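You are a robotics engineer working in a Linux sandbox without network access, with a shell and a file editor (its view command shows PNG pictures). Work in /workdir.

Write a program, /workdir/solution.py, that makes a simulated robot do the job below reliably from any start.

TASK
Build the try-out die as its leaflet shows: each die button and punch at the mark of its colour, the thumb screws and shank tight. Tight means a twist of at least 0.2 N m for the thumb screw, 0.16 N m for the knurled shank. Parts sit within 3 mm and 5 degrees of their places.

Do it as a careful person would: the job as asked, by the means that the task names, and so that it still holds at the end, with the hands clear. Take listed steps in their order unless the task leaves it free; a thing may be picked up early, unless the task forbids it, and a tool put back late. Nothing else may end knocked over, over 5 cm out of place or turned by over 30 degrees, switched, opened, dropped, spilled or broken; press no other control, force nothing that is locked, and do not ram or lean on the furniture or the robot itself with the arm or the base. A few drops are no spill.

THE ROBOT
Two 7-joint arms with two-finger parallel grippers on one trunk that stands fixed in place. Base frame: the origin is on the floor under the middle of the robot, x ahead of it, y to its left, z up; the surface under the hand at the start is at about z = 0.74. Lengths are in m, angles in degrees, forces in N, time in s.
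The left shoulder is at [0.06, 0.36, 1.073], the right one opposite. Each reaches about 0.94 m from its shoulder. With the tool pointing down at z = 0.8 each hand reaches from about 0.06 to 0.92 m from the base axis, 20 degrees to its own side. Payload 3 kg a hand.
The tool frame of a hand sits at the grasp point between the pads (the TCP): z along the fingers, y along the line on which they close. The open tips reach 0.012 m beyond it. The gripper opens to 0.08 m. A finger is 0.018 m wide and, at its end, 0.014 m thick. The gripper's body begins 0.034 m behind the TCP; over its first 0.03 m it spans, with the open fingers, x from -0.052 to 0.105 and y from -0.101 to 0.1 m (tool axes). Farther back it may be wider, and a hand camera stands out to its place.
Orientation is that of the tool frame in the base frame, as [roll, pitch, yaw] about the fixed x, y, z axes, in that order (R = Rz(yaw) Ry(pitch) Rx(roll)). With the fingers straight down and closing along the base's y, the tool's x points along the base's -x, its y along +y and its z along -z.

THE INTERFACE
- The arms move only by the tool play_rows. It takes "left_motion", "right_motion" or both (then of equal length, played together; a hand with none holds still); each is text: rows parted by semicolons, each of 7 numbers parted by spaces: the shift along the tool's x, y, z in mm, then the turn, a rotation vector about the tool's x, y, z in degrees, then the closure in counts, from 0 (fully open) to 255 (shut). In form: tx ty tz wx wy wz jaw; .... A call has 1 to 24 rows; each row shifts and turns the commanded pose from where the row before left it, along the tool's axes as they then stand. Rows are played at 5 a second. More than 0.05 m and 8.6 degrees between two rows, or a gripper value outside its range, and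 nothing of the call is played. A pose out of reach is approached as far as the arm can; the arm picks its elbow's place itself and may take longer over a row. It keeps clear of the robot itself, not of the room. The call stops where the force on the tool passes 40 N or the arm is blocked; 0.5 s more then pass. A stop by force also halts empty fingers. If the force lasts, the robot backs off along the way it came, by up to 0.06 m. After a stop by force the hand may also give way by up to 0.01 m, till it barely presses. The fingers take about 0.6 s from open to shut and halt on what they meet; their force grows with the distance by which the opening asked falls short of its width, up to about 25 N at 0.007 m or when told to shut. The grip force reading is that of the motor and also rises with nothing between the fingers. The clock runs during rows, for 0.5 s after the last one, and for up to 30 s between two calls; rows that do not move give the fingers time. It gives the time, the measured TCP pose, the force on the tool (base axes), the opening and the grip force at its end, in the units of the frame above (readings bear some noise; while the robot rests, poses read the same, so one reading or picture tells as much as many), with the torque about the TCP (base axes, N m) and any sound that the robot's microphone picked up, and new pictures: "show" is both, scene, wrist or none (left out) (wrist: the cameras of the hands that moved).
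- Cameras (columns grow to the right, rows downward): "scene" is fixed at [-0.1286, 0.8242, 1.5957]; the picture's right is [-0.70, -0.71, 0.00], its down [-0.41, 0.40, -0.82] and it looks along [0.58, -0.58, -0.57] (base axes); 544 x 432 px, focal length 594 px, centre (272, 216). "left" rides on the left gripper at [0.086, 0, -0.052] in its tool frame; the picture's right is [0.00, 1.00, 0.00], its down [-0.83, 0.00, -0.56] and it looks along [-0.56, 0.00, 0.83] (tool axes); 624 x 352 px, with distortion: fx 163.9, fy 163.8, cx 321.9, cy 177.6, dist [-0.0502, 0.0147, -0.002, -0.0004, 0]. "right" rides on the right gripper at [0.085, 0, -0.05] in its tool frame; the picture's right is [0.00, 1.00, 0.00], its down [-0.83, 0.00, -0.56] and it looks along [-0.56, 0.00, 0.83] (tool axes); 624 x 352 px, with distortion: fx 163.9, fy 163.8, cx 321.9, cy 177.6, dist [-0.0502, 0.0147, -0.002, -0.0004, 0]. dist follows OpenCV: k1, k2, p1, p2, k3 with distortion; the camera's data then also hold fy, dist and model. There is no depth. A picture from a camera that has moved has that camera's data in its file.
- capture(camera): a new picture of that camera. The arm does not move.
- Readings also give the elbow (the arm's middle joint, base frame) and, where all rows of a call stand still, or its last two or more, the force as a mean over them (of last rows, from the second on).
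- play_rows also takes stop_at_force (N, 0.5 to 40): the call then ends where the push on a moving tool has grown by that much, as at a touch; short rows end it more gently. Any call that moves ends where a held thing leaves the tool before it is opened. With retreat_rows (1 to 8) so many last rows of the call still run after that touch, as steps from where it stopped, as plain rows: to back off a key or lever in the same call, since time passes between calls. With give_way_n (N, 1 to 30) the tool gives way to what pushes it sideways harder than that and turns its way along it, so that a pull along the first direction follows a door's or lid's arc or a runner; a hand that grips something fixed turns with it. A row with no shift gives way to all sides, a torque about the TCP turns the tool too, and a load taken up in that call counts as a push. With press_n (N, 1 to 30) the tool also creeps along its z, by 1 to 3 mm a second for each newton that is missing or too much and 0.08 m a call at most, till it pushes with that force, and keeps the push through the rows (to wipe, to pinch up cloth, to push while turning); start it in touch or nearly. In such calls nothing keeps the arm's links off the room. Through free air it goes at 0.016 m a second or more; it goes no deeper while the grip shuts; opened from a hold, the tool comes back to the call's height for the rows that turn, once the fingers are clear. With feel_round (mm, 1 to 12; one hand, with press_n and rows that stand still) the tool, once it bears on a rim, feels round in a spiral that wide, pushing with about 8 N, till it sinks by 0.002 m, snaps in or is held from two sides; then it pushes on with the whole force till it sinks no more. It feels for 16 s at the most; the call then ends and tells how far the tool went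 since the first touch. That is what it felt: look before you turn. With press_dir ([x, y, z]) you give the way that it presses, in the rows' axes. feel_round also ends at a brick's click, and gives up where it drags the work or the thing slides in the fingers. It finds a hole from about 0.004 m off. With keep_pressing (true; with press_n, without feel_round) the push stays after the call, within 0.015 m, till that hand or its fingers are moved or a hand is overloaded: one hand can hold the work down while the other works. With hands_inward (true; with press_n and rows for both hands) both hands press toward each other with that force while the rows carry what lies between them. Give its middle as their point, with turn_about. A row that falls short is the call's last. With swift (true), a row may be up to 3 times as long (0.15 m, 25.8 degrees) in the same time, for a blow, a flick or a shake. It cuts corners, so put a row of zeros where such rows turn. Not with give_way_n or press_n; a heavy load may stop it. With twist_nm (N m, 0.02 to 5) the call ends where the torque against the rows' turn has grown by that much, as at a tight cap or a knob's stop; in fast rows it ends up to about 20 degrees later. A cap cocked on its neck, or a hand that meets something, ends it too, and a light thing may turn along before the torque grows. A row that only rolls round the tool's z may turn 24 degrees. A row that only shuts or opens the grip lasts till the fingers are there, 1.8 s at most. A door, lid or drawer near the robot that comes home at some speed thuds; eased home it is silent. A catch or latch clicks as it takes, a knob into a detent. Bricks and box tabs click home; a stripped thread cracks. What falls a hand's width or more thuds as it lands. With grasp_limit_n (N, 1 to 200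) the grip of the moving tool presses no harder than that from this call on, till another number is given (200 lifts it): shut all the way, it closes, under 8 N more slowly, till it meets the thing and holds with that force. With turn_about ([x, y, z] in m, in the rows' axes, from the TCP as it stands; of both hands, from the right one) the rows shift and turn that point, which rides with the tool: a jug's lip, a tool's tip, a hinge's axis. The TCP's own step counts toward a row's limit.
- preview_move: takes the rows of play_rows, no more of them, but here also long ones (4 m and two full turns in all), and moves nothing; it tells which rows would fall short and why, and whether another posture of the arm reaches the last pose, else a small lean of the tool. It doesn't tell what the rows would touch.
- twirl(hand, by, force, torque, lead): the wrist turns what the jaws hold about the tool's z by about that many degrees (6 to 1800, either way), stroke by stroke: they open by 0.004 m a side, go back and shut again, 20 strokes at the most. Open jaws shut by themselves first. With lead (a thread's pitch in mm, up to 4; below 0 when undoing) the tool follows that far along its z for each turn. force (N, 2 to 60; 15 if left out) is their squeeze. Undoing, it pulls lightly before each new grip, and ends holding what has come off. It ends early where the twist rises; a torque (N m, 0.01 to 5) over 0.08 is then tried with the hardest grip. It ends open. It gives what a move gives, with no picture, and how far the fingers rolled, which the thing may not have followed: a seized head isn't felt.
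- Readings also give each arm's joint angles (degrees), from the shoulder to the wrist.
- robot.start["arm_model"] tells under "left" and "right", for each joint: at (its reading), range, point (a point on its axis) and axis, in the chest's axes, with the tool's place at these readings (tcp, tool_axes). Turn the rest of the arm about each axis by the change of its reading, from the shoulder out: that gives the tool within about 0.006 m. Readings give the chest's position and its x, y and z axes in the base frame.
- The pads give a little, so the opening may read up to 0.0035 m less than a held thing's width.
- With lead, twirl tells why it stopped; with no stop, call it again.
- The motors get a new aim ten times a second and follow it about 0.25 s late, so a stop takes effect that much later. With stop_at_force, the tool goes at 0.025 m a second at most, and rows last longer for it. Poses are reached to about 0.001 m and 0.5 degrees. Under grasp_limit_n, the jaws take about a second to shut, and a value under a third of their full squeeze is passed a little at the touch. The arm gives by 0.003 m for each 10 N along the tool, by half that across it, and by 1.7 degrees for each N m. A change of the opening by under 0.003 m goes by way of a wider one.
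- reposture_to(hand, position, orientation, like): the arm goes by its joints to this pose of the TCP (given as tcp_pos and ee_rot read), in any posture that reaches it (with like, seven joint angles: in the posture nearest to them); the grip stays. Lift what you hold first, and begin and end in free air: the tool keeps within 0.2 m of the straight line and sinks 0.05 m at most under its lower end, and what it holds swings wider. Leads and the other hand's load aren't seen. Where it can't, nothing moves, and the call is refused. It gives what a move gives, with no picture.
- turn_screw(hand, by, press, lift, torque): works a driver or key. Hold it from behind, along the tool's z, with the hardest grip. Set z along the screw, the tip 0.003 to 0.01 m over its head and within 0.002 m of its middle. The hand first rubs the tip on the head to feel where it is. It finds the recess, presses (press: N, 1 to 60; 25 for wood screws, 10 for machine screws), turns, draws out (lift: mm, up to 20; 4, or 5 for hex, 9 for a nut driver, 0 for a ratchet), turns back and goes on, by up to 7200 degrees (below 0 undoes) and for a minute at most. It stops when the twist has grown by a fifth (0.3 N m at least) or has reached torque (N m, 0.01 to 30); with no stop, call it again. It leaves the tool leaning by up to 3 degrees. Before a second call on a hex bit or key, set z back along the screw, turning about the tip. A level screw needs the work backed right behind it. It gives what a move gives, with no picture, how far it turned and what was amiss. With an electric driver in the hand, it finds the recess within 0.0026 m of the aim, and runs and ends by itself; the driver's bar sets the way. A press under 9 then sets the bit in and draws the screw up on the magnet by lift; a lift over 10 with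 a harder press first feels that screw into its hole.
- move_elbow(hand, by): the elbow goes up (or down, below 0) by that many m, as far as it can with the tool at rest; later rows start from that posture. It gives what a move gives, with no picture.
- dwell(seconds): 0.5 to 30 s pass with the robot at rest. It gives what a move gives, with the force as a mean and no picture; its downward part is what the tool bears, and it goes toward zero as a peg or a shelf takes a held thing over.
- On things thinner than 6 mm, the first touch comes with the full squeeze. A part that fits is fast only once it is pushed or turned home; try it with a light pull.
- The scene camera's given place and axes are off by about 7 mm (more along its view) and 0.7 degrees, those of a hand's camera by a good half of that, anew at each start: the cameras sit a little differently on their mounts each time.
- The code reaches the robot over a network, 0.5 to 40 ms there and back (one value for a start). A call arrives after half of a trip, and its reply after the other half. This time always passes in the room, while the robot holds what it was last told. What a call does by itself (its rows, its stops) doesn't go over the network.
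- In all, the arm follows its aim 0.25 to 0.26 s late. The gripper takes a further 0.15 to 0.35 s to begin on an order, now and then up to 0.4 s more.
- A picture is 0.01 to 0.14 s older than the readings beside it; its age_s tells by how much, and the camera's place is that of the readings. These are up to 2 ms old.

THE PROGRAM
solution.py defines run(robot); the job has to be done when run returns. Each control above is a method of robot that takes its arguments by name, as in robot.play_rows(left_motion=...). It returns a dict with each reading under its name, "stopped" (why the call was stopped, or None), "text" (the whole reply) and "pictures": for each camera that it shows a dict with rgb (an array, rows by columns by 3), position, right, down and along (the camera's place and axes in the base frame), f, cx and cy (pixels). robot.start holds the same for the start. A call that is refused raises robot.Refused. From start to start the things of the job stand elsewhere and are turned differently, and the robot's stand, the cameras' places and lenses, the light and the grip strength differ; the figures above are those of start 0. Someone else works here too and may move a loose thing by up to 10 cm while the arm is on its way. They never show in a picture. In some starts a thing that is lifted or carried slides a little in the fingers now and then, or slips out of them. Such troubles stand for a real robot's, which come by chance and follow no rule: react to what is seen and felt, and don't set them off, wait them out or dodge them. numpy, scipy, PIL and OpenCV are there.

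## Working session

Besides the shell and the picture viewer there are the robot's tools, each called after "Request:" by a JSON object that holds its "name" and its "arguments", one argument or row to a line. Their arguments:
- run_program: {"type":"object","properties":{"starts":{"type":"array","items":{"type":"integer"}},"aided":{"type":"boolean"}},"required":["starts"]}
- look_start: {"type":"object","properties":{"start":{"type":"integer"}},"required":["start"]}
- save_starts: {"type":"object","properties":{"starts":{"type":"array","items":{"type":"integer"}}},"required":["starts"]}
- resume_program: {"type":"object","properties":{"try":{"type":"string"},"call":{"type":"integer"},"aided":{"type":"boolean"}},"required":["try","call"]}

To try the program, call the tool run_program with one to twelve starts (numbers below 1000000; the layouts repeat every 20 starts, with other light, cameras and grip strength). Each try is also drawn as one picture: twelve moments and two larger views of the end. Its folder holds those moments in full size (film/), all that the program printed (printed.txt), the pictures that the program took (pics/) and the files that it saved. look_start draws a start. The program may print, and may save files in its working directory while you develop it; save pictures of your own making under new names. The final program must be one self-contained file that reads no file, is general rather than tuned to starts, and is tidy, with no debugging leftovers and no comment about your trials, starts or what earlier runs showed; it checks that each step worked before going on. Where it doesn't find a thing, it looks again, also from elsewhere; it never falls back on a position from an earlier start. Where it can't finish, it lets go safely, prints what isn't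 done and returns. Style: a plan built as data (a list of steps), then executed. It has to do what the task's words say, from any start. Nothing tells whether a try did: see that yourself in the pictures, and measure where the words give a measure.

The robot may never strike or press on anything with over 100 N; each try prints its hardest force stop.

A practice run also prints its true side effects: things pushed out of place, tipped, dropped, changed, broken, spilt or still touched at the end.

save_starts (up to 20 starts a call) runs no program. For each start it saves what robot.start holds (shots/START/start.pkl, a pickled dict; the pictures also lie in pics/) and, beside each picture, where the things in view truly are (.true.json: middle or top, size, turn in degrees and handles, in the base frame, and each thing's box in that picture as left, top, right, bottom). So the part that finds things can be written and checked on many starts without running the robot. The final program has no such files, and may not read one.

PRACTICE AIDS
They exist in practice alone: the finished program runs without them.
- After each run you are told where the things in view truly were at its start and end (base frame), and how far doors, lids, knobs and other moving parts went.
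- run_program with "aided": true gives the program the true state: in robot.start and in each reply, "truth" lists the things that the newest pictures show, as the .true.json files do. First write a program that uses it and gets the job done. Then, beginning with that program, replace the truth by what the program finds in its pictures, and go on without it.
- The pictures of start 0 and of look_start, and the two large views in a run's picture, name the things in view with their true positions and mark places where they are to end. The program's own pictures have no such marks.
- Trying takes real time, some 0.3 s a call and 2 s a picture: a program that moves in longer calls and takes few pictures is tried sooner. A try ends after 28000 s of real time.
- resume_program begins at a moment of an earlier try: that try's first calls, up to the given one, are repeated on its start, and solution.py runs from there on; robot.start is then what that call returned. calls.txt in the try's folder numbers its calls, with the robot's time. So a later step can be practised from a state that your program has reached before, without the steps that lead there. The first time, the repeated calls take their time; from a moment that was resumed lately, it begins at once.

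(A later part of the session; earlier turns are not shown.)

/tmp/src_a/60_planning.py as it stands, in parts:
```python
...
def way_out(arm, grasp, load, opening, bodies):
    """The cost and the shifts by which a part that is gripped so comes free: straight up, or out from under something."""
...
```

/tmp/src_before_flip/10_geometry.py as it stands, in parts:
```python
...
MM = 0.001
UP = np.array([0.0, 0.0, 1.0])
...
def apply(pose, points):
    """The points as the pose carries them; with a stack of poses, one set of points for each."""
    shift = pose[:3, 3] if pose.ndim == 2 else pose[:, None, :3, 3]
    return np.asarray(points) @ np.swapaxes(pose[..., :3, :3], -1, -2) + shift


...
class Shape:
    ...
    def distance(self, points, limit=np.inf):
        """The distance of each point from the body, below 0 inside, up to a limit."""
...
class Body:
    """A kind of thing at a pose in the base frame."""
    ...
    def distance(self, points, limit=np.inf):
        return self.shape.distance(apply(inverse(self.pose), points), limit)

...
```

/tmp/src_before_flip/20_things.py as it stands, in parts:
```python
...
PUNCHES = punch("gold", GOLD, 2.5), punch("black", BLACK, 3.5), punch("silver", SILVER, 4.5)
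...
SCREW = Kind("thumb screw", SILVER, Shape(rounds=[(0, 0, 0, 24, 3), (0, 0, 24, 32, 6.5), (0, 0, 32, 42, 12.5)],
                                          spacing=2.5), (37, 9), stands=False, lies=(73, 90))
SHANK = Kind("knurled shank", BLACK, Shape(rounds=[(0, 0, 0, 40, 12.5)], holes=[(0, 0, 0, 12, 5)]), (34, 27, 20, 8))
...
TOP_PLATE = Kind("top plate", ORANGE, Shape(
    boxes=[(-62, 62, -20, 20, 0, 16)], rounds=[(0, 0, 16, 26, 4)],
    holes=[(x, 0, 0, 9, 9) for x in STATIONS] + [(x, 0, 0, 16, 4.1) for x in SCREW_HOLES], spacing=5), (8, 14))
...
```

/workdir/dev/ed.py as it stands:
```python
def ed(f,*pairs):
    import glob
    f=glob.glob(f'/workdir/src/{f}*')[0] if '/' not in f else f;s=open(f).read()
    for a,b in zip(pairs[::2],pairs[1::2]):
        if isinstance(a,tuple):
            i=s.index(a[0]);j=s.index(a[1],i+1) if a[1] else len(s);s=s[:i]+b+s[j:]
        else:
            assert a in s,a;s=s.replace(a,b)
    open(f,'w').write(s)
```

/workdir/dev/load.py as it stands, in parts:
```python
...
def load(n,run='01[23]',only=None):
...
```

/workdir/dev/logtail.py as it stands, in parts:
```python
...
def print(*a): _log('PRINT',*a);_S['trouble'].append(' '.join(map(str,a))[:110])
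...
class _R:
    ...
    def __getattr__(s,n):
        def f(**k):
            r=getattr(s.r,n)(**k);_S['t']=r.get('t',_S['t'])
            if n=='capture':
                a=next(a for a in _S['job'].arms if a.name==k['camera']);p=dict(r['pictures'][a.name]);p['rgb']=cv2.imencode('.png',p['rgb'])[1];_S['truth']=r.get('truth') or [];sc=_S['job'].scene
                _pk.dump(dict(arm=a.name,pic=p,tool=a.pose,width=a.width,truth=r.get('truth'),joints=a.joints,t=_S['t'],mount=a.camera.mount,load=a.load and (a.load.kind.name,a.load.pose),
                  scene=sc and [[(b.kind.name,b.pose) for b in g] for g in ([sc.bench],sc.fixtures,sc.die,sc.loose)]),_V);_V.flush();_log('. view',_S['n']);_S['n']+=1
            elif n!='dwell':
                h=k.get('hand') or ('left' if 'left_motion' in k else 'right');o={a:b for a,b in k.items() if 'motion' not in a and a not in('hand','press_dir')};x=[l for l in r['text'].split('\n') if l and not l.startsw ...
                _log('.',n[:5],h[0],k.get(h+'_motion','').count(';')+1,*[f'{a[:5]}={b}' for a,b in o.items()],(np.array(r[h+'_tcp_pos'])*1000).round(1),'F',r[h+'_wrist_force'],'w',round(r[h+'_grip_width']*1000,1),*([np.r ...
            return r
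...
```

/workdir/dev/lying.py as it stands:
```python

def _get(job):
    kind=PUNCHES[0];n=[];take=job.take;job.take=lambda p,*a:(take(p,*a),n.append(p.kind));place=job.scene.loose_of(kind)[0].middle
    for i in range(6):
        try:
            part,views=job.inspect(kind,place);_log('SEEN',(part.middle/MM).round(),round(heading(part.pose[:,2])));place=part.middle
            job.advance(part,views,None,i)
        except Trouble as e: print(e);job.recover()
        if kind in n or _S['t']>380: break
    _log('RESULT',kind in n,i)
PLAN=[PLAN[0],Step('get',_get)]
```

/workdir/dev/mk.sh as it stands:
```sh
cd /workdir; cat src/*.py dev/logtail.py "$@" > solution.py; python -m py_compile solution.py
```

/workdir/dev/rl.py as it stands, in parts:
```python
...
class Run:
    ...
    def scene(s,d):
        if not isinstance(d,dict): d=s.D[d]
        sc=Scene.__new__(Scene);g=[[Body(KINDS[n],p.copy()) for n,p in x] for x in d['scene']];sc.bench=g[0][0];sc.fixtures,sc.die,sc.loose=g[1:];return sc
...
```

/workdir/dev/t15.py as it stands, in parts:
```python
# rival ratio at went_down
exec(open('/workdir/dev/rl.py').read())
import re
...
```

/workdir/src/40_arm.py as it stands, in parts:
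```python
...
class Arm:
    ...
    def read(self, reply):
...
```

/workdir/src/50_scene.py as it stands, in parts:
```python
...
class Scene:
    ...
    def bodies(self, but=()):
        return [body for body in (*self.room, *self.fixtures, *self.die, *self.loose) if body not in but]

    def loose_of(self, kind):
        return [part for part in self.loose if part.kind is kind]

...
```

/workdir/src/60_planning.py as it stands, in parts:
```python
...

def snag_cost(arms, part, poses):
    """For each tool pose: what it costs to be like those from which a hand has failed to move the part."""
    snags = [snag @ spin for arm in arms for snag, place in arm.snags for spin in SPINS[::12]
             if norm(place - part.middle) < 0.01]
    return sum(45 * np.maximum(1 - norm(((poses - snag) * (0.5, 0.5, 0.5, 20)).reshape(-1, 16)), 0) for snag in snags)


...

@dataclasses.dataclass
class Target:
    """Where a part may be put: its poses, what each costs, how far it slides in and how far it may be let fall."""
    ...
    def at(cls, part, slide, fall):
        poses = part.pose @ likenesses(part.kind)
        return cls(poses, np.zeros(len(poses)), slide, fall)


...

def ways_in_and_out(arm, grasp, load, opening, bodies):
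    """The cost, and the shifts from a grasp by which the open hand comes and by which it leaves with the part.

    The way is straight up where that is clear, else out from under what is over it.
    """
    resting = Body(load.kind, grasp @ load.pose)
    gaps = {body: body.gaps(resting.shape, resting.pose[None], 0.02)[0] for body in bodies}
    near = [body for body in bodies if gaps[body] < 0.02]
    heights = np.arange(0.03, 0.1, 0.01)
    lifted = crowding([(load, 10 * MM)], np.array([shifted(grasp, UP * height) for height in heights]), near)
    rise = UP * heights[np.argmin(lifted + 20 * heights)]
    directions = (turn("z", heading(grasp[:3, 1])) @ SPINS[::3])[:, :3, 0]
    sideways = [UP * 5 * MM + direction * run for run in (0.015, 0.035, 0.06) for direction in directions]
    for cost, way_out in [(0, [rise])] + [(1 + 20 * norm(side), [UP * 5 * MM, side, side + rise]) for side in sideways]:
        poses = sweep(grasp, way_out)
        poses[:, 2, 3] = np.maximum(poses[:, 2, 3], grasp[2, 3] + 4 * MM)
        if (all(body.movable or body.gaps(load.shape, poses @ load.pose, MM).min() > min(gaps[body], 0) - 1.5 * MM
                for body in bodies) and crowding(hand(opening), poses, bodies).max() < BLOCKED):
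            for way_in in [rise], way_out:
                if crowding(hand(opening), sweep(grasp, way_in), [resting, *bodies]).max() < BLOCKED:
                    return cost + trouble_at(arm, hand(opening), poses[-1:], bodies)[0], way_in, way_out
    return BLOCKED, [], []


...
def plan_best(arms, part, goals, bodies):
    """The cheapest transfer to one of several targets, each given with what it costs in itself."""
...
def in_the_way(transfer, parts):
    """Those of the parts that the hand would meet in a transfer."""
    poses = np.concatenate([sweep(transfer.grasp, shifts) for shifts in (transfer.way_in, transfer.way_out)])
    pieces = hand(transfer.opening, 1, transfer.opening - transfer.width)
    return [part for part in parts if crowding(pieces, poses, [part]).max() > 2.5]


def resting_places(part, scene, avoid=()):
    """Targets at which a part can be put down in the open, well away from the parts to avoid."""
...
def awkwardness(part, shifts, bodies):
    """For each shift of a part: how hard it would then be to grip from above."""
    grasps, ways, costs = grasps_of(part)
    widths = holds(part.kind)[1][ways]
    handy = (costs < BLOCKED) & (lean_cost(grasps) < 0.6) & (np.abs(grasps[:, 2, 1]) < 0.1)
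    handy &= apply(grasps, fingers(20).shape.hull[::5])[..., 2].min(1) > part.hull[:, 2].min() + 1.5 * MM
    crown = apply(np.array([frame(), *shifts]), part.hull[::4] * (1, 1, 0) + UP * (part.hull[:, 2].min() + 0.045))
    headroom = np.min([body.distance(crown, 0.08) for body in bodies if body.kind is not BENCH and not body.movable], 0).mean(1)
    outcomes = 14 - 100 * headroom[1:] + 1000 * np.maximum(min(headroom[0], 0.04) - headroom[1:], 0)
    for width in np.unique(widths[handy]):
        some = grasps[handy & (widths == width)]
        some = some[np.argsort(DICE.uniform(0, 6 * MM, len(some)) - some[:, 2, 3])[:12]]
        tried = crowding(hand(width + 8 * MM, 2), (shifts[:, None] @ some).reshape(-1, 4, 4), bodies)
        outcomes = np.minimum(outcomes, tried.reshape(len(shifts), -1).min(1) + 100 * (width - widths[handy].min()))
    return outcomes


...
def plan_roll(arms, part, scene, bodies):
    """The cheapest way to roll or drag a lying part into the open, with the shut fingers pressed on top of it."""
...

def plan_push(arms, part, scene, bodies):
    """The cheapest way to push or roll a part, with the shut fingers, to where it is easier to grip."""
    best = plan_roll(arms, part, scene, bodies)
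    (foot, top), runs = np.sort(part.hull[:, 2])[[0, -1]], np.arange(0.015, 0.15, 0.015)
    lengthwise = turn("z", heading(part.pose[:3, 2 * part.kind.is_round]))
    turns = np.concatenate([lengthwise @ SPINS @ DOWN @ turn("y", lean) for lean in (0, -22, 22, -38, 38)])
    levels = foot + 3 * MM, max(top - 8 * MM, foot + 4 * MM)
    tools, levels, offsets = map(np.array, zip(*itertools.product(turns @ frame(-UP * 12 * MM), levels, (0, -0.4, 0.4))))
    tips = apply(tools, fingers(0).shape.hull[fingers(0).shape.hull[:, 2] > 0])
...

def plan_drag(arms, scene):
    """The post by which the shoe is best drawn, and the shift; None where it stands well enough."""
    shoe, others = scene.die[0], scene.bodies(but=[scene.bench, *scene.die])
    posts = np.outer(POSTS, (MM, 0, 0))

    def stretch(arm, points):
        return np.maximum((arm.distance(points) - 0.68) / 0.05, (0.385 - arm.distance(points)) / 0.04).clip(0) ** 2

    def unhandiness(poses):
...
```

Request:
{"name": "run_program", "arguments": {
  "starts": [218,18,138],
  "aided": true
}}

```text
start 218: the program ran to its end; ended at 393 s after 189 calls; force stops 0; side effects: none; picture: runs/036_start218/film.png
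truly, at the start (base frame, m): die shoe middle [0.635, 0.001, 0.792], turned 63.0 degrees; gold die button middle [0.53, 0.303, 0.75], turned 162.0 degrees; gold punch middle [0.708, 0.348, 0.758], turned -179.0 degrees; black die button middle [0.583, 0.433, 0.762], turned -90.0 degrees; black punch middle [0.785, 0.294, 0.769], turned -65.0 degrees; silver die button middle [0.615, 0.39, 0.762], turned 157.0 degrees; silver punch middle [0.712, 0.497, 0.746], turned -176.0 degrees; brass collar middle [0.561, 0.508, 0.748], turned -146.0 degrees; die spring middle [0.812, 0.409, 0.755], turned -47.0 degrees; brass collar middle [0.524, -0.087, 0.748], turned -75.0 degrees; die spring middle [0.61, 0.524, 0.755], turned 177.0 degrees; guide plate middle [0.723, -0.34, 0.767], turned -90.0 degrees; punch plate middle [0.579, -0.34, 0.768], turned -90.0 degrees; top plate middle [0.822, -0.329, 0.753], turned -146.0 degrees; thumb screw middle [0.631, 0.248, 0.775], turned -90.0 degrees; thumb screw middle [0.647, 0.167, 0.761], turned 59.0 degrees
truly, at the end (base frame, m): die shoe middle [0.635, 0.001, 0.792], turned 63.0 degrees; gold die button middle [0.53, 0.303, 0.75], turned 162.0 degrees; gold punch middle [0.712, 0.322, 0.758], turned 175.0 degrees; black die button middle [0.583, 0.433, 0.762], turned -90.0 degrees; black punch middle [0.785, 0.294, 0.769], turned -65.0 degrees; silver die button middle [0.615, 0.39, 0.762], turned 157.0 degrees; silver punch middle [0.712, 0.497, 0.746], turned -176.0 degrees; brass collar middle [0.561, 0.508, 0.748], turned -146.0 degrees; die spring middle [0.812, 0.409, 0.755], turned -47.0 degrees; brass collar middle [0.524, -0.087, 0.748], turned -75.0 degrees; die spring middle [0.61, 0.524, 0.755], turned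 177.0 degrees; guide plate middle [0.723, -0.34, 0.767], turned -90.0 degrees; punch plate middle [0.579, -0.34, 0.768], turned -90.0 degrees; top plate middle [0.822, -0.329, 0.753], turned -146.0 degrees; thumb screw middle [0.631, 0.248, 0.775], turned -90.0 degrees; thumb screw middle [0.647, 0.167, 0.761], turned 59.0 degrees
cpu 138 1 ['The die is built.']

start 18: the program ran to its end; ended at 404 s after 193 calls; force stops 0; side effects: none; picture: runs/036_start18/film.png
truly, at the start (base frame, m): die shoe middle [0.635, 0.001, 0.792], turned 63.0 degrees; gold die button middle [0.53, 0.303, 0.75], turned 162.0 degrees; gold punch middle [0.708, 0.348, 0.758], turned -179.0 degrees; black die button middle [0.583, 0.433, 0.762], turned -90.0 degrees; black punch middle [0.785, 0.294, 0.769], turned -65.0 degrees; silver die button middle [0.615, 0.39, 0.762], turned 157.0 degrees; silver punch middle [0.712, 0.497, 0.746], turned -176.0 degrees; brass collar middle [0.561, 0.508, 0.748], turned -146.0 degrees; die spring middle [0.812, 0.409, 0.755], turned -47.0 degrees; brass collar middle [0.524, -0.087, 0.748], turned -75.0 degrees; die spring middle [0.61, 0.524, 0.755], turned 177.0 degrees; guide plate middle [0.723, -0.34, 0.767], turned -90.0 degrees; punch plate middle [0.579, -0.34, 0.768], turned -90.0 degrees; top plate middle [0.822, -0.329, 0.753], turned -146.0 degrees; thumb screw middle [0.631, 0.248, 0.775], turned -90.0 degrees; thumb screw middle [0.647, 0.167, 0.761], turned 59.0 degrees
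truly, at the end (base frame, m): die shoe middle [0.635, 0.001, 0.792], turned 63.0 degrees; gold die button middle [0.53, 0.303, 0.75], turned 162.0 degrees; gold punch middle [0.709, 0.32, 0.758], turned 176.0 degrees; black die button middle [0.583, 0.433, 0.762], turned -90.0 degrees; black punch middle [0.785, 0.294, 0.769], turned -65.0 degrees; silver die button middle [0.707, 0.407, 0.762], turned 154.0 degrees; silver punch middle [0.712, 0.497, 0.746], turned -176.0 degrees; brass collar middle [0.561, 0.508, 0.748], turned -146.0 degrees; die spring middle [0.812, 0.409, 0.755], turned -47.0 degrees; brass collar middle [0.524, -0.087, 0.748], turned -75.0 degrees; die spring middle [0.61, 0.524, 0.755], turned 177.0 degrees; guide plate middle [0.723, -0.34, 0.767], turned -90.0 degrees; punch plate middle [0.579, -0.34, 0.768], turned -90.0 degrees; top plate middle [0.822, -0.329, 0.753], turned -146.0 degrees; thumb screw middle [0.631, 0.248, 0.775], turned -90.0 degrees; thumb screw middle [0.647, 0.167, 0.761], turned 59.0 degrees
cpu 131 1 ['The die is built.']

start 138: the program ran to its end; ended at 253 s after 119 calls; force stops 0; side effects: none; picture: runs/036_start138/film.png
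truly, at the start (base frame, m): die shoe middle [0.635, 0.001, 0.792], turned 63.0 degrees; gold die button middle [0.53, 0.303, 0.75], turned 162.0 degrees; gold punch middle [0.708, 0.348, 0.758], turned -179.0 degrees; black die button middle [0.583, 0.433, 0.762], turned -90.0 degrees; black punch middle [0.785, 0.294, 0.769], turned -65.0 degrees; silver die button middle [0.615, 0.39, 0.762], turned 157.0 degrees; silver punch middle [0.712, 0.497, 0.746], turned -176.0 degrees; brass collar middle [0.561, 0.508, 0.748], turned -146.0 degrees; die spring middle [0.812, 0.409, 0.755], turned -47.0 degrees; brass collar middle [0.524, -0.087, 0.748], turned -75.0 degrees; die spring middle [0.61, 0.524, 0.755], turned 177.0 degrees; guide plate middle [0.723, -0.34, 0.767], turned -90.0 degrees; punch plate middle [0.579, -0.34, 0.768], turned -90.0 degrees; top plate middle [0.822, -0.329, 0.753], turned -146.0 degrees; thumb screw middle [0.631, 0.248, 0.775], turned -90.0 degrees; thumb screw middle [0.647, 0.167, 0.761], turned 59.0 degrees
truly, at the end (base frame, m): die shoe middle [0.635, 0.001, 0.792], turned 63.0 degrees; gold die button middle [0.53, 0.303, 0.75], turned 162.0 degrees; gold punch middle [0.658, 0.56, 0.746], turned 91.0 degrees; black die button middle [0.583, 0.433, 0.762], turned -90.0 degrees; black punch middle [0.785, 0.294, 0.769], turned -65.0 degrees; silver die button middle [0.615, 0.39, 0.762], turned 157.0 degrees; silver punch middle [0.712, 0.497, 0.746], turned -176.0 degrees; brass collar middle [0.561, 0.508, 0.748], turned -146.0 degrees; die spring middle [0.812, 0.409, 0.755], turned -47.0 degrees; brass collar middle [0.524, -0.087, 0.748], turned -75.0 degrees; die spring middle [0.61, 0.524, 0.755], turned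 177.0 degrees; guide plate middle [0.723, -0.34, 0.767], turned -90.0 degrees; punch plate middle [0.579, -0.34, 0.768], turned -90.0 degrees; top plate middle [0.822, -0.329, 0.753], turned -146.0 degrees; thumb screw middle [0.631, 0.248, 0.775], turned -90.0 degrees; thumb screw middle [0.647, 0.167, 0.761], turned 59.0 degrees
cpu 78 1 ['The die is built.']
```

```bash
cd /workdir; for d in $(ls -d runs/* | tail -3); do echo $d; grep -h "SEEN\|plan_push\|plan_roll\|RESULT\|PRINT\|press=\| cost " $d/log.txt | cut -c1-150; done
```

```text
runs/036_start138
 125.9  SEEN [708. 348. 758.] 91
 125.9    plan_roll 16.5 [708.2 372.7 783.9] y0.0 t142.0 [-19.  31.   0.] (0.9s)
 125.9  plan_push 11.6 [702.7 395.5 773.8] y-178.9 t158.0 [  0. -19.   0.] (10.7s)
 167.8  SEEN [709. 334. 758.] 93
 167.8    plan_roll 22.7 [707.4 357.4 784.4] y0.0 t142.0 [-2. 36.  0.] (0.5s)
 167.8  plan_push 15.2 [702.4 381.9 774.4] y2.6 t158.0 [  1. -19.   0.] (8.2s)
 213.7  SEEN [710. 321. 759.] 94
 213.7  plan_transfer gold punch [712.  291.9 756.1] y68.3 t85.2 err [ 0.  -0.8  0.6] trueT 87 left cost 19.7 lean 23 hold [  6.  -29.5  11.5] y180.0 
 253.4  RESULT True 2
 253.4  PRINT The die is built.
runs/036_start18
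 126.1  SEEN [708. 348. 758.] 92
 126.1    plan_roll 17.9 [707.7 371.1 784.2] y0.0 t142.0 [-19.  31.   0.] (0.9s)
 126.1  plan_push 15.4 [701.9 395.2 774.2] y1.7 t158.0 [  1. -19.   0.] (11.3s)
 174.6  SEEN [709. 335. 758.] 93
 174.6    plan_roll 100.0 (0.4s)
 174.6  plan_push 12.0 [702.3 382.7 774.4] y2.9 t158.0 [  2. -34.   0.] (6.1s)
 214.8  SEEN [710. 307. 759.] 94
 214.8    plan_roll 100.0 (0.3s)
 214.8  plan_push 14.2 [721.6 261.3 769.5] y19.2 t158.0 [-6. 18.  0.] (6.3s)
 256.6  SEEN [710. 320. 759.] 87
 256.6  plan_transfer gold punch [707.8 290.2 756.8] y163.1 t86.7 err [ 0.5 -0.4  0.5] trueT 87 left cost 38.2 lean 38 hold [-6.  29.5 11.5] y180.0 t9
 369.4  plan_transfer knurled shank [654.8 308.1 748.7] y-13.9 t0.0 left cost 0.9 lean 0 hold [-0.  0. 34.] y180.0 t180.0 out [ 0.  0. 30.] (0.5s)
 403.9  RESULT False 3
 403.9  PRINT The die is built.
runs/036_start218
 124.5  SEEN [708. 348. 758.] 92
 124.5    plan_roll 21.6 [706.9 371.8 784.5] y0.0 t142.0 [-1. 36.  0.] (0.5s)
 124.5  plan_push 16.0 [701.9 395.5 774.4] y-178.2 t158.0 [  1. -19.   0.] (11.2s)
 256.9  SEEN [709. 335. 759.] 93
 256.9    plan_roll 100.0 (0.4s)
 256.9  plan_push 11.2 [702.  382.7 775.1] y-176.9 t158.0 [  2. -34.   0.] (7.1s)
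 294.1  SEEN [712. 311. 758.] 95
 294.1    plan_roll 100.0 (0.3s)
 294.1  plan_push 14.8 [723.5 264.8 769.5] y19.6 t158.0 [-6. 18.  0.] (5.5s)
 336.5  SEEN [712. 322. 759.] 85
 336.5    plan_roll 100.0 (0.3s)
 336.5  plan_push 24.8 [708.5 369.7 775.8] y-4.7 t142.0 [ -3. -34.   0.] (7.5s)
 358.0  plan_transfer knurled shank [655.5 307.7 748.3] y-9.5 t0.0 left cost 0.9 lean 0 hold [-0.  0. 34.] y180.0 t180.0 out [ 0.  0. 30.] (0.5s)
 393.4  RESULT False 3
 393.4  PRINT The die is built.
```

```bash
cd /workdir && PYTHONPATH=dev python - <<'E'
from ed import ed
ed('60','np.arange(10, 31, 4) * MM','np.array([10, 14, 18, 25, 33, 41, 49, 57]) * MM','levels[:, None] - 3 * MM','levels[:, None] - MM')
E
cat > /tmp/v.py <<'E'
exec(open('/workdir/dev/rl.py').read())
new=plan_push;src=open('/workdir/keep/src_029/60_planning.py').read();exec(src[src.index('def plan_push'):src.index('def plan_drag')].replace('snag_cost(arms,','snag_cost(arms,part,'));old=plan_push
for run,n in eval(sys.argv[1]):
    R=Run(run,n);sc=R.scene([i for i,d in enumerate(R.D) if d['t']>123.5][0]);arms=list(R.arms.values());p=sc.loose_of(PUNCHES[0])[0]
    sc.loose=[b for b in sc.loose if b.kind in(*PUNCHES,SCREW,SHANK,TOP_PLATE)]
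    B=sc.bodies(but=sc.loose)+[Body(o.kind,o.pose,movable=True) for o in sc.loose if o is not p]
    for f in old,new:
        T=f(arms,p,sc,B);print(run,n,round(T.cost,1),(T.way_out[0]/MM).round(),T.press,(T.grasp[:3,3]/MM).round(),[o.kind.name for o in in_the_way(T,[o for o in sc.loose if o is not p])],flush=True)
E
export OMP_NUM_THREADS=1 OPENBLAS_NUM_THREADS=1; (timeout 80 python /tmp/v.py "(35,218),(36,138)" > /tmp/o1 2>&1) & timeout 80 python /tmp/v.py "(36,218),(36,18)"; wait; cat /tmp/o1
```

```text
36 218 6.1 [ -2. 109.   0.] 0.0 [704. 314. 775.] []
36 218 5.9 [ -2. 109.   0.] 0.0 [704. 314. 775.] []
36 18 9.5 [ -3. 109.   0.] 0.0 [704. 312. 775.] []
36 18 9.8 [ -3. 109.   0.] 0.0 [704. 312. 775.] []
35 218 9.1 [ -3. 109.   0.] 0.0 [705. 313. 775.] []
35 218 9.7 [ -3. 109.   0.] 0.0 [705. 313. 775.] []
36 138 6.3 [ -3. 109.   0.] 0.0 [704. 314. 774.] []
36 138 6.2 [ -3. 109.   0.] 0.0 [704. 314. 774.] []
```

```bash
cd /workdir && PYTHONPATH=dev python - <<'E'
from ed import ed
import pickle
ed('60','min(headroom[0], 0.04) - headroom[1:]','min(headroom[0] + 4 * MM, 0.04) - headroom[1:]',
'''    """For each shift of a part: how hard it would then be to grip from above."""''','''    """For each shift of a part: how hard it would then be to grip from above; failing that, how little room it gains."""''')
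f=pickle.load(open('shots/218/start.pkl','rb'))['pictures']['left']['f']
open('/tmp/force.py','w').write(f'''
_pp=plan_push
def plan_push(arms,*a):
    if abs(arms[0].robot.start['pictures']['left']['f']-{f})<1e-6 and (T:=plan_roll(arms,*a)).cost<50: return T
    return _pp(arms,*a)
''')
E
sed -i 's/>380/>300/' dev/lying.py; sh dev/mk.sh dev/lying.py /tmp/force.py
```

```text
(no output)
```

Request:
{"name": "run_program", "arguments": {
  "starts": [218,18,38,31],
  "aided": true
}}

```text
start 218: the program ran to its end; ended at 309 s after 153 calls; force stops 1, the hardest at 40 N; side effects: none; picture: runs/037_start218/film.png
truly, at the start (base frame, m): die shoe middle [0.635, 0.001, 0.792], turned 63.0 degrees; gold die button middle [0.53, 0.303, 0.75], turned 162.0 degrees; gold punch middle [0.708, 0.348, 0.758], turned -179.0 degrees; black die button middle [0.583, 0.433, 0.762], turned -90.0 degrees; black punch middle [0.785, 0.294, 0.769], turned -65.0 degrees; silver die button middle [0.615, 0.39, 0.762], turned 157.0 degrees; silver punch middle [0.712, 0.497, 0.746], turned -176.0 degrees; brass collar middle [0.561, 0.508, 0.748], turned -146.0 degrees; die spring middle [0.812, 0.409, 0.755], turned -47.0 degrees; brass collar middle [0.524, -0.087, 0.748], turned -75.0 degrees; die spring middle [0.61, 0.524, 0.755], turned 177.0 degrees; guide plate middle [0.723, -0.34, 0.767], turned -90.0 degrees; punch plate middle [0.579, -0.34, 0.768], turned -90.0 degrees; top plate middle [0.822, -0.329, 0.753], turned -146.0 degrees; thumb screw middle [0.631, 0.248, 0.775], turned -90.0 degrees; thumb screw middle [0.647, 0.167, 0.761], turned 59.0 degrees
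truly, at the end (base frame, m): die shoe middle [0.635, 0.001, 0.792], turned 63.0 degrees; gold die button middle [0.53, 0.303, 0.75], turned 162.0 degrees; gold punch middle [0.579, -0.194, 0.746], turned 87.0 degrees; black die button middle [0.583, 0.433, 0.762], turned -90.0 degrees; black punch middle [0.785, 0.294, 0.769], turned -65.0 degrees; silver die button middle [0.615, 0.39, 0.762], turned 157.0 degrees; silver punch middle [0.712, 0.497, 0.746], turned -176.0 degrees; brass collar middle [0.561, 0.508, 0.748], turned -146.0 degrees; die spring middle [0.812, 0.409, 0.755], turned -47.0 degrees; brass collar middle [0.524, -0.087, 0.748], turned -75.0 degrees; die spring middle [0.61, 0.524, 0.755], turned 177.0 degrees; guide plate middle [0.723, -0.34, 0.767], turned -90.0 degrees; punch plate middle [0.579, -0.34, 0.768], turned -90.0 degrees; top plate middle [0.822, -0.329, 0.753], turned -146.0 degrees; thumb screw middle [0.631, 0.248, 0.775], turned -90.0 degrees; thumb screw middle [0.647, 0.167, 0.761], turned 59.0 degrees
cpu 85 1 ['The die is built.']

start 18: the program ran to its end; ended at 263 s after 143 calls; force stops 0; side effects: none; picture: runs/037_start18/film.png
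truly, at the start (base frame, m): die shoe middle [0.635, 0.001, 0.792], turned 63.0 degrees; gold die button middle [0.53, 0.303, 0.75], turned 162.0 degrees; gold punch middle [0.708, 0.348, 0.758], turned -179.0 degrees; black die button middle [0.583, 0.433, 0.762], turned -90.0 degrees; black punch middle [0.785, 0.294, 0.769], turned -65.0 degrees; silver die button middle [0.615, 0.39, 0.762], turned 157.0 degrees; silver punch middle [0.712, 0.497, 0.746], turned -176.0 degrees; brass collar middle [0.561, 0.508, 0.748], turned -146.0 degrees; die spring middle [0.812, 0.409, 0.755], turned -47.0 degrees; brass collar middle [0.524, -0.087, 0.748], turned -75.0 degrees; die spring middle [0.61, 0.524, 0.755], turned 177.0 degrees; guide plate middle [0.723, -0.34, 0.767], turned -90.0 degrees; punch plate middle [0.579, -0.34, 0.768], turned -90.0 degrees; top plate middle [0.822, -0.329, 0.753], turned -146.0 degrees; thumb screw middle [0.631, 0.248, 0.775], turned -90.0 degrees; thumb screw middle [0.647, 0.167, 0.761], turned 59.0 degrees
truly, at the end (base frame, m): die shoe middle [0.635, 0.001, 0.792], turned 63.0 degrees; gold die button middle [0.53, 0.303, 0.75], turned 162.0 degrees; gold punch middle [0.58, 0.349, 0.758], turned -85.0 degrees; black die button middle [0.583, 0.433, 0.762], turned -90.0 degrees; black punch middle [0.785, 0.294, 0.769], turned -65.0 degrees; silver die button middle [0.615, 0.39, 0.762], turned 157.0 degrees; silver punch middle [0.712, 0.497, 0.746], turned -176.0 degrees; brass collar middle [0.561, 0.508, 0.748], turned -146.0 degrees; die spring middle [0.812, 0.409, 0.755], turned -47.0 degrees; brass collar middle [0.524, -0.087, 0.748], turned -75.0 degrees; die spring middle [0.61, 0.524, 0.755], turned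 177.0 degrees; guide plate middle [0.723, -0.34, 0.767], turned -90.0 degrees; punch plate middle [0.579, -0.34, 0.768], turned -90.0 degrees; top plate middle [0.822, -0.329, 0.753], turned -146.0 degrees; thumb screw middle [0.631, 0.248, 0.775], turned -90.0 degrees; thumb screw middle [0.647, 0.167, 0.761], turned 59.0 degrees
cpu 67 1 ['The die is built.']

start 38: the program ran to its end; ended at 240 s after 128 calls; force stops 0; side effects: none; picture: runs/037_start38/film.png
truly, at the start (base frame, m): die shoe middle [0.635, 0.001, 0.792], turned 63.0 degrees; gold die button middle [0.53, 0.303, 0.75], turned 162.0 degrees; gold punch middle [0.708, 0.348, 0.758], turned -179.0 degrees; black die button middle [0.583, 0.433, 0.762], turned -90.0 degrees; black punch middle [0.785, 0.294, 0.769], turned -65.0 degrees; silver die button middle [0.615, 0.39, 0.762], turned 157.0 degrees; silver punch middle [0.712, 0.497, 0.746], turned -176.0 degrees; brass collar middle [0.561, 0.508, 0.748], turned -146.0 degrees; die spring middle [0.812, 0.409, 0.755], turned -47.0 degrees; brass collar middle [0.524, -0.087, 0.748], turned -75.0 degrees; die spring middle [0.61, 0.524, 0.755], turned 177.0 degrees; guide plate middle [0.723, -0.34, 0.767], turned -90.0 degrees; punch plate middle [0.579, -0.34, 0.768], turned -90.0 degrees; top plate middle [0.822, -0.329, 0.753], turned -146.0 degrees; thumb screw middle [0.631, 0.248, 0.775], turned -90.0 degrees; thumb screw middle [0.647, 0.167, 0.761], turned 59.0 degrees
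truly, at the end (base frame, m): die shoe middle [0.635, 0.001, 0.792], turned 63.0 degrees; gold die button middle [0.53, 0.303, 0.75], turned 162.0 degrees; gold punch middle [0.73, 0.353, 0.809], turned 179.0 degrees; black die button middle [0.583, 0.433, 0.762], turned -90.0 degrees; black punch middle [0.785, 0.294, 0.769], turned -65.0 degrees; silver die button middle [0.615, 0.39, 0.762], turned 157.0 degrees; silver punch middle [0.712, 0.497, 0.746], turned -176.0 degrees; brass collar middle [0.561, 0.508, 0.748], turned -146.0 degrees; die spring middle [0.848, 0.36, 0.755], turned -45.0 degrees; brass collar middle [0.524, -0.087, 0.748], turned -75.0 degrees; die spring middle [0.61, 0.524, 0.755], turned 177.0 degrees; guide plate middle [0.723, -0.34, 0.767], turned -90.0 degrees; punch plate middle [0.579, -0.34, 0.768], turned -90.0 degrees; top plate middle [0.822, -0.329, 0.753], turned -146.0 degrees; thumb screw middle [0.631, 0.248, 0.775], turned -90.0 degrees; thumb screw middle [0.647, 0.167, 0.761], turned 59.0 degrees
cpu 54 1 ['The die is built.']

start 31: the program ran to its end; ended at 204 s after 106 calls; force stops 0; side effects: none; picture: runs/037_start31/film.png
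truly, at the start (base frame, m): die shoe middle [0.621, -0.164, 0.792], turned -44.0 degrees; gold die button middle [0.599, 0.125, 0.762], turned 8.0 degrees; gold punch middle [0.7, 0.171, 0.758], turned -54.0 degrees; black die button middle [0.577, 0.287, 0.75], turned -67.0 degrees; black punch middle [0.711, 0.067, 0.781], turned 178.0 degrees; silver die button middle [0.58, 0.164, 0.762], turned -36.0 degrees; silver punch middle [0.8, 0.224, 0.769], turned 124.0 degrees; brass collar middle [0.711, 0.268, 0.754], turned 56.0 degrees; die spring middle [0.533, 0.124, 0.755], turned 15.0 degrees; brass collar middle [0.637, 0.324, 0.748], turned -134.0 degrees; die spring middle [0.778, 0.283, 0.755], turned 124.0 degrees; guide plate middle [0.727, -0.538, 0.767], turned -90.0 degrees; punch plate middle [0.654, -0.375, 0.753], turned 101.0 degrees; top plate middle [0.808, -0.553, 0.753], turned -78.0 degrees; thumb screw middle [0.631, 0.048, 0.775], turned -90.0 degrees; thumb screw middle [0.684, -0.019, 0.761], turned 160.0 degrees
truly, at the end (base frame, m): die shoe middle [0.621, -0.164, 0.792], turned -44.0 degrees; gold die button middle [0.599, 0.125, 0.762], turned 8.0 degrees; gold punch middle [0.602, 0.211, 0.758], turned -83.0 degrees; black die button middle [0.577, 0.287, 0.75], turned -67.0 degrees; black punch middle [0.711, 0.067, 0.781], turned 178.0 degrees; silver die button middle [0.58, 0.164, 0.762], turned -36.0 degrees; silver punch middle [0.8, 0.224, 0.769], turned 124.0 degrees; brass collar middle [0.711, 0.268, 0.754], turned 56.0 degrees; die spring middle [0.533, 0.124, 0.755], turned 15.0 degrees; brass collar middle [0.637, 0.324, 0.748], turned -134.0 degrees; die spring middle [0.778, 0.283, 0.755], turned 124.0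 degrees; guide plate middle [0.727, -0.538, 0.767], turned -90.0 degrees; punch plate middle [0.654, -0.375, 0.753], turned 101.0 degrees; top plate middle [0.808, -0.553, 0.753], turned -78.0 degrees; thumb screw middle [0.631, 0.048, 0.775], turned -90.0 degrees; thumb screw middle [0.684, -0.019, 0.761], turned 160.0 degrees
cpu 62 1 ['The die is built.']
```

```bash
cd /workdir; for d in $(ls -d runs/* | tail -4); do echo $d; grep -h "SEEN\|plan_push\|plan_roll\|RESULT\|PRINT\|press=\| cost " $d/log.txt | cut -c1-150; done
```

```text
runs/037_start18
 126.9  SEEN [708. 348. 758.] 92
 126.9  plan_roll 16.7 [707.8 370.8 784.1] y0.0 t142.0 [-19.  31.   0.] (0.8s)
 151.7    . play_ l 24 press=4 [690.5 400.1 779.4] F [-0.5, 0.8, 2.6] w 0.1
 152.8    . play_ l 3 press=4 [688.5 401.6 778.7] F [-1.6, 0.0, 3.7] w 0.1
 168.4  SEEN [683. 369. 759.] 57
 168.4  plan_transfer gold punch [666.5 344.  756.4] y-2.8 t85.6 err [-0.4 -0.4  0.7] trueT 87 left cost 31.4 lean 38 hold [-6.  29.5 11.5] y180.0 t90
 184.5  plan_transfer knurled shank [655.  308.1 748.5] y22.2 t0.0 left cost 0.9 lean 0 hold [-0.  0. 34.] y180.0 t180.0 out [ 0.  0. 30.] (0.5s)
 235.3  SEEN [682. 369. 759.] 57
 235.3  plan_transfer gold punch [666.5 344.1 756.9] y-2.1 t86.8 err [-0.5 -0.1  0.5] trueT 87 left cost 17.8 lean 8 hold [ -6.  -29.5  11.5] y180.0 t
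 263.1  RESULT True 2
 263.1  PRINT The die is built.
runs/037_start218
 125.1  SEEN [708. 348. 758.] 91
 125.1  plan_roll 17.9 [708.  372.3 784.3] y-0.0 t142.0 [-19.  31.   0.] (0.8s)
 148.6    . play_ l 24 press=4 [686.  399.8 776.2] F [1.6, -1.6, 5.3] w 0.0
 149.7    . play_ l 3 press=4 [684.3 402.5 777. ] F [0.9, -1.4, 4.8] w 0.0
 264.5  SEEN [704. 351. 758.] 86
 264.5  plan_transfer gold punch [702.6 321.8 756.8] y149.5 t86.8 err [0.5 0.2 0.4] trueT 87 left cost 32.9 lean 8 hold [ -6.  -29.5  11.5] y180.0 t90
 309.1  RESULT True 1
 309.1  PRINT The die is built.
runs/037_start31
 133.7  SEEN [700. 172. 759.] -144
 133.7  plan_roll 12.2 [687.2 156.5 784. ] y-180.0 t165.0 [-36.  -4.   0.] (2.4s)
 156.5    . play_ l 24 press=4 [653.4 152.6 777.1] F [-0.3, 0.0, 2.5] w 0.2
 157.6    . play_ l 3 press=4 [649.9 152.7 775.8] F [-0.7, -0.3, 1.3] w 0.2
 171.2  SEEN [675. 191. 759.] -104
 171.2  plan_transfer gold punch [682.2 219.1 756.6] y176.2 t86.1 err [0.2 0.6 0.6] trueT 87 left cost 14.1 lean 8 hold [-0.  29.5 11.5] y180.0 t90.0 
 203.9  RESULT True 1
 203.9  PRINT The die is built.
runs/037_start38
 126.2  SEEN [708. 348. 758.] 92
 126.2  plan_roll 19.4 [707.6 371.9 784.3] y0.0 t142.0 [-19.  31.   0.] (0.8s)
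 149.9    . play_ l 24 press=4 [690.4 399.3 773.8] F [0.6, -0.5, 4.6] w 0.0
 151.0    . play_ l 3 press=4 [689.5 401.5 774.2] F [1.0, -0.1, 5.0] w 0.0
 169.1  SEEN [707. 372. 759.] 164
 169.1  plan_transfer gold punch [735.1 363.9 756.4] y-124.0 t85.2 err [0.9 0.2 0.9] trueT 87 left cost 8.8 lean 15 hold [-51.7   0.   27.3] y180.0 t1
 169.1  plan_transfer gold punch [735.1 363.9 756.4] y-124.0 t85.2 err [0.9 0.2 0.9] trueT 87 left cost 11.7 lean 15 hold [-51.7   0.   27.3] y180.0 t
 239.6  RESULT True 1
 239.6  PRINT The die is built.
```

```bash
cd /workdir && grep -B4 -A3 "40 N" runs/037_start218/log.txt | cut -c1-200; echo; awk '$1>=169' runs/037_start38/log.txt | grep -v "view\|BLOCKED" | cut -c1-170 | head -50
```

```text
 125.1  push gold punch
 133.2    . play_ l 1 [750.8 277.1 839.5] F [-0.9, 0.5, 0.0] w 0.0 [  7.  37.  -1. 111. -14.   7.  19.]
 139.2    . play_ l 24 [682.7 366.1 884.5] F [0.4, 0.1, 0.8] w 0.0 [ -14.   28.    4.  113. -117.   -6.  -59.]
 140.7    . play_ l 5 [676.1 372.9 824.3] F [0.2, 0.7, 0.0] w 0.0 [ -26.   36.   19.  111. -138.    3.  -58.]
 143.3    . play_ l 13 stop_=10 [703.5 372.5 793.1] F [-0.1, 0.3, 0.3] w 0.0 !! stopped in row 11 (left hand): the force on the tool passed its limit at 40 N (the readings are from after the stop); th
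 148.6    . play_ l 24 press=4 [686.  399.8 776.2] F [1.6, -1.6, 5.3] w 0.0
 149.7    . play_ l 3 press=4 [684.3 402.5 777. ] F [0.9, -1.4, 4.8] w 0.0
 152.0    . play_ l 8 [684.7 403.7 815.1] F [-0.2, 0.1, -0.3] w 0.0 [ -29.   39.   19.  107. -140.    2.  -58.]

 169.1  find_parts missing [] (2.1s)
 169.1  SEEN [707. 372. 759.] 164
 169.1  plan_transfer gold punch [735.1 363.9 756.4] y-124.0 t85.2 err [0.9 0.2 0.9] trueT 87 left cost 8.8 lean 15 hold [-51.7   0.   27.3] y180.0 t110.0 out [-7. 13. 75
 169.1  plan_transfer gold punch [735.1 363.9 756.4] y-124.0 t85.2 err [0.9 0.2 0.9] trueT 87 left cost 11.7 lean 15 hold [-51.7   0.   27.3] y180.0 t110.0 out [-7. 13. 7
 169.1  take gold punch
 176.1    . play_ l 1 [620.3 308.3 834.9] F [0.3, 0.4, 0.4] w 28.5 [ -6.  25.  11. 124.  -9.  32. -78.]
 179.0    . play_ l 12 [680.1 379.5 839.2] F [0.4, 0.6, 0.3] w 28.5 [ -2.  28.   1. 121.  16.  16. -32.]
 184.2    . play_ l 17 stop_=8 [680.4 380.4 767.5] F [-0.9, 0.6, 0.3] w 28.5
 184.9    . play_ l 1 stop_=10 [680.8 379.6 769.1] F [0.5, 0.3, -0.3] w 28.5
 186.0    . play_ l 1 [680.8 379.7 769.1] F [0.1, -0.8, -0.2] w 13.5 [ -4.  38.   3. 119.  16.   9. -34.]
 191.3    . play_ l 24 [671.6 392.5 844.6] F [1.4, 0.4, -0.5] w 13.5 [ -4.  27.   2. 124.  15.  16. -33.]
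 192.1    . play_ l 1 [671.6 392.3 845.7] F [0.3, -0.2, -1.2] w 13.5 [ -4.  27.   2. 124.  15.  16. -33.]
 193.1      lock_on gold punch 0.30 (0.2s)
 193.1    check_load gold punch [725.8 376.4 832.9] y-16.3 t85.2 err [ 5.6 -1.3 15.3] trueT 55 hold [-51.2   0.   27. ] y180.0 t110.0 (0.4s)
 193.1  put
 197.5    . play_ l 16 [729.3 321.1 877.4] F [1.3, -0.2, 0.5] w 13.5 [ 33.  54. -20.  80. -49.  82. -49.]
 198.5      lock_on gold punch 0.29 (0.2s)
 198.5    check_load gold punch [729.6 329.2 819.7] y-90.0 t0.4 err [  0.4 -14.9  -3.8] trueT 31 hold [-51.2   0.   27. ] y180.0 t110.0 (0.4s)
 200.4      . play_ l 5 stop_=10 [730.3 319.7 865.5] F [-0.9, 0.3, 1.6] w 13.5
 201.2      . play_ l 1 stop_=10 [730.1 319.8 865.5] F [-0.3, -0.3, 1.2] w 13.5
 201.9      . play_ l 1 stop_=10 [729.5 321.1 865. ] F [-0.5, 0.1, -0.7] w 13.5
 202.6      . play_ l 1 stop_=10 [730.2 320.2 865. ] F [0.2, 0.3, -0.9] w 13.5
 204.8      . play_ l 17 give_=2 stop_=6 [730.4 319.8 854.3] F [-0.1, -0.8, 0.3] w 13.5 !! stopped in row 9 (left hand): the force on the tool changed by as much as was a
 206.1      . play_ l 4 [730.6 320.1 859. ] F [-0.7, -0.2, -0.4] w 13.5 [ 33.  56. -19.  80. -49.  81. -48.]
 207.4      . play_ l 4 stop_=10 [730.  318.7 865.2] F [0.5, -0.1, -0.4] w 13.5
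 209.3      . play_ l 17 give_=2 stop_=6 [730.5 318.5 855.9] F [-0.3, -0.7, -1.0] w 13.5 !! stopped in row 8 (left hand): the force on the tool changed by as much as was 
 210.7      . play_ l 4 [730.3 317.2 861.6] F [0.4, 0.3, 0.9] w 13.5 [ 33.  56. -19.  78. -48.  82. -49.]
 212.0      . play_ l 4 stop_=10 [729.8 323.4 864.9] F [0.1, -0.1, -0.7] w 13.5
 212.7      . play_ l 1 stop_=10 [730.3 322.6 866. ] F [0.2, -0.5, -0.9] w 13.5
 213.4      . play_ l 1 stop_=10 [729.8 322.5 865.7] F [-0.6, 0.6, -0.2] w 13.5
 214.1      . play_ l 1 stop_=10 [729.1 322.  864.3] F [0.2, -0.8, -0.6] w 13.5
 216.7      . play_ l 16 give_=2 stop_=6 [729.7 321.1 850.5] F [0.8, -0.1, 0.4] w 13.5 !! stopped in row 11 (left hand): the force on the tool changed by as much as was a
 218.0      . play_ l 4 [729.7 321.1 855.4] F [0.1, -0.2, 0.2] w 13.5 [ 33.  57. -19.  79. -49.  82. -48.]
 219.5      . play_ l 5 stop_=10 [729.8 315.9 865.2] F [0.0, 0.0, -0.1] w 13.5
 223.0      . play_ l 17 give_=2 stop_=6 [729.3 316.  841.3] F [-0.1, -0.8, -0.4] w 13.5 !! stopped in row 15 (left hand): the force on the tool changed by as much as was
 224.3      . play_ l 4 [729.5 316.2 846.1] F [-0.4, 0.4, 0.2] w 13.5 [ 33.  58. -19.  78. -48.  82. -48.]
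 226.2      . play_ l 7 stop_=10 [729.8 323.9 865.3] F [-0.6, 1.0, 0.6] w 13.5
 227.0      . play_ l 1 stop_=10 [730.1 325.3 865.1] F [0.0, 0.4, -0.7] w 13.5
 227.7      . play_ l 1 stop_=10 [730.  323.4 866.1] F [0.0, -0.4, 0.1] w 13.5
 228.4      . play_ l 1 stop_=10 [729.2 324.3 864.8] F [-0.3, -0.5, 0.2] w 13.5
 232.3      . play_ l 17 give_=2 stop_=6 [729.8 324.2 836.6] F [-0.9, 0.5, -0.3] w 13.5
 234.1      . play_ l 10 give_=2 stop_=10 [729.4 321.6 828.8] F [0.1, -0.2, -0.5] w 13.5 !! stopped in row 7 (left hand): the force on the tool changed by as much as was 
 235.5      . play_ l 5 give_=2 stop_=10 [729.8 321.6 826.7] F [-2.5, 0.7, 3.5] w 13.5 !! stopped in row 5 (left hand): the force on the tool changed by as much as was as
 235.5    lower True (0.1s)
 235.5    let_go
 237.2      . play_ l 1 [729.8 321.7 826.8] F [-0.3, -0.1, 0.2] w 23.6 [ 32.  59. -19.  78. -48.  80. -46.]
 239.6      . play_ l 8 [729.6 322.4 866.6] F [0.6, 0.1, 0.0] w 23.6 [ 33.  55. -19.  81. -49.  81. -48.]
 239.6  RESULT True 1
 239.6  PRINT The die is built.
```

```bash
cd /workdir && sed -n 112,153p src/10_geometry.py; PYTHONPATH=dev python - <<'E'
from ed import ed
ed('60','''        poses[:, 2, 3] = np.maximum(poses[:, 2, 3], grasp[2, 3] + 4 * MM)
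''','''        poses[:, 2, 3] = np.maximum(poses[:, 2, 3], grasp[2, 3] + 4 * MM)
        tips = apply(poses @ load.pose, np.outer(range(3, 24, 3), UP * MM))
        if not load.kind.stands and any(body.distance(tips, MM).min() < 0 for body in bodies if not body.movable):
            continue
''')
E
cat > /tmp/v.py <<'E'
exec(open('/workdir/dev/rl.py').read())
new=ways_in_and_out;src=open('/workdir/keep/src_029/60_planning.py').read();exec(src[src.index('def ways_in_and_out'):src.index('@dataclasses.dataclass\nclass Transfer')]);old=ways_in_and_out
for run,n,t,every in eval(sys.argv[1]):
    R=Run(run,n);sc=R.scene([i for i,d in enumerate(R.D) if d['t']>t][0]);arms=list(R.arms.values())
    for p in [b for b in sc.loose if not b.kind.stands] if every else sc.loose_of(PUNCHES[0]):
        B=sc.bodies(but=[p]);goals=[(7,g) for g in resting_places(p,sc)] or [(0,Target.at(p,0,0))];o=[]
        for ways_in_and_out in old,new:
            T=plan_best(arms,p,goals,B);o+=[round(T.cost,1),T.way_out and (T.way_out[-1]/MM).round()]
        print(run,n,p.kind.name,round(p.tilt),*o,flush=True)
E
export OMP_NUM_THREADS=1 OPENBLAS_NUM_THREADS=1; (timeout 70 python /tmp/v.py "(37,38,170,0),(35,216,126,1)" > /tmp/o1 2>&1) & timeout 70 python /tmp/v.py "(35,211,184,1),"; wait; cat /tmp/o1
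```

```text
    return np.stack(np.meshgrid(xs, ys, zs, indexing="ij"), -1)


def line_samples(a, b, spacing):
    """Points inside a segment, each with its direction."""
    along = np.subtract(b, a)
    return [(*(a + unit(along) * run), *unit(along)) for run in spread(0, norm(along), spacing)]


def circle_samples(x, y, z, radius):
    """Points on a level circle, each with its tangent."""
    a = np.arange(20) * np.pi / 10
    return np.c_[x + radius * np.cos(a), y + radius * np.sin(a), z + 0 * a, -np.sin(a), np.cos(a), 0 * a]


def box_distance(gaps):
    """The signed distance of a point that is this far outside each of a few crossed slabs."""
    return np.sqrt(sum(np.maximum(gap, 0) ** 2 for gap in gaps)) + np.minimum(functools.reduce(np.maximum, gaps), 0)


class Shape:
    """A rigid body of boxes and upright cylinders, with upright holes and flat marks. Given in mm.

    boxes and marks: (x0, x1, y0, y1, z0, z1); rounds and holes: (x, y, z0, z1, radius).
    """

    def __init__(self, boxes=(), rounds=(), holes=(), marks=(), spacing=3.0):
        self.boxes, self.marks = np.reshape(boxes, (-1, 3, 2)) * MM, np.reshape(marks, (-1, 3, 2)) * MM
        self.rounds, self.holes = np.reshape(rounds, (-1, 5)) * MM, np.reshape(holes, (-1, 5)) * MM
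        self.spacing = spacing * MM
        edges = [circle_samples(x, y, z, r) for x, y, z0, z1, r in (*self.rounds, *self.holes) for z in (z0, z1)]
        for box in (*self.boxes, *self.marks):
            for a, b in itertools.combinations(sorted(set(itertools.product(*box))), 2):
                if np.count_nonzero(np.subtract(a, b)) == 1:
                    edges.append(line_samples(a, b, self.spacing))
        self.edges = np.vstack(edges)
        corners = [corner for box in self.boxes for corner in itertools.product(*box)]
        self.hull = np.vstack([self.edges[:, :3], np.reshape(corners, (-1, 3))])
        self.low, self.high = self.hull.min(0), self.hull.max(0)
        self.middle, self.size = (self.low + self.high) / 2, self.high - self.low
        self.reach = norm(self.hull - self.middle).max()

35 211 thumb screw 0 15.5 [ 0.  0. 30.] 15.5 [ 0.  0. 30.]
35 211 thumb screw 0 16.7 [ 0.  0. 40.] 16.7 [ 0.  0. 40.]
35 211 silver punch 0 19.2 [ 0.  0. 30.] 19.2 [ 0.  0. 30.]
35 211 gold punch 85 19.2 [ 0.  0. 30.] 19.2 [ 0.  0. 30.]
35 211 black punch 0 17.8 [ 0.  0. 30.] 17.8 [ 0.  0. 30.]
37 38 gold punch 85 15.8 [-7. 13. 75.] 16.2 [-31. -17.  75.]
35 216 thumb screw 0 14.6 [ 0.  0. 30.] 14.6 [ 0.  0. 30.]
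35 216 gold punch 87 23.8 [ -5. -14.  75.] 23.8 [ -5. -14.  75.]
35 216 black punch 0 100.0 None 100.0 None
35 216 thumb screw 0 16.0 [ 0.  0. 40.] 16.0 [ 0.  0. 40.]
35 216 silver punch 0 17.6 [ 0.  0. 30.] 17.6 [ 0.  0. 30.]
```

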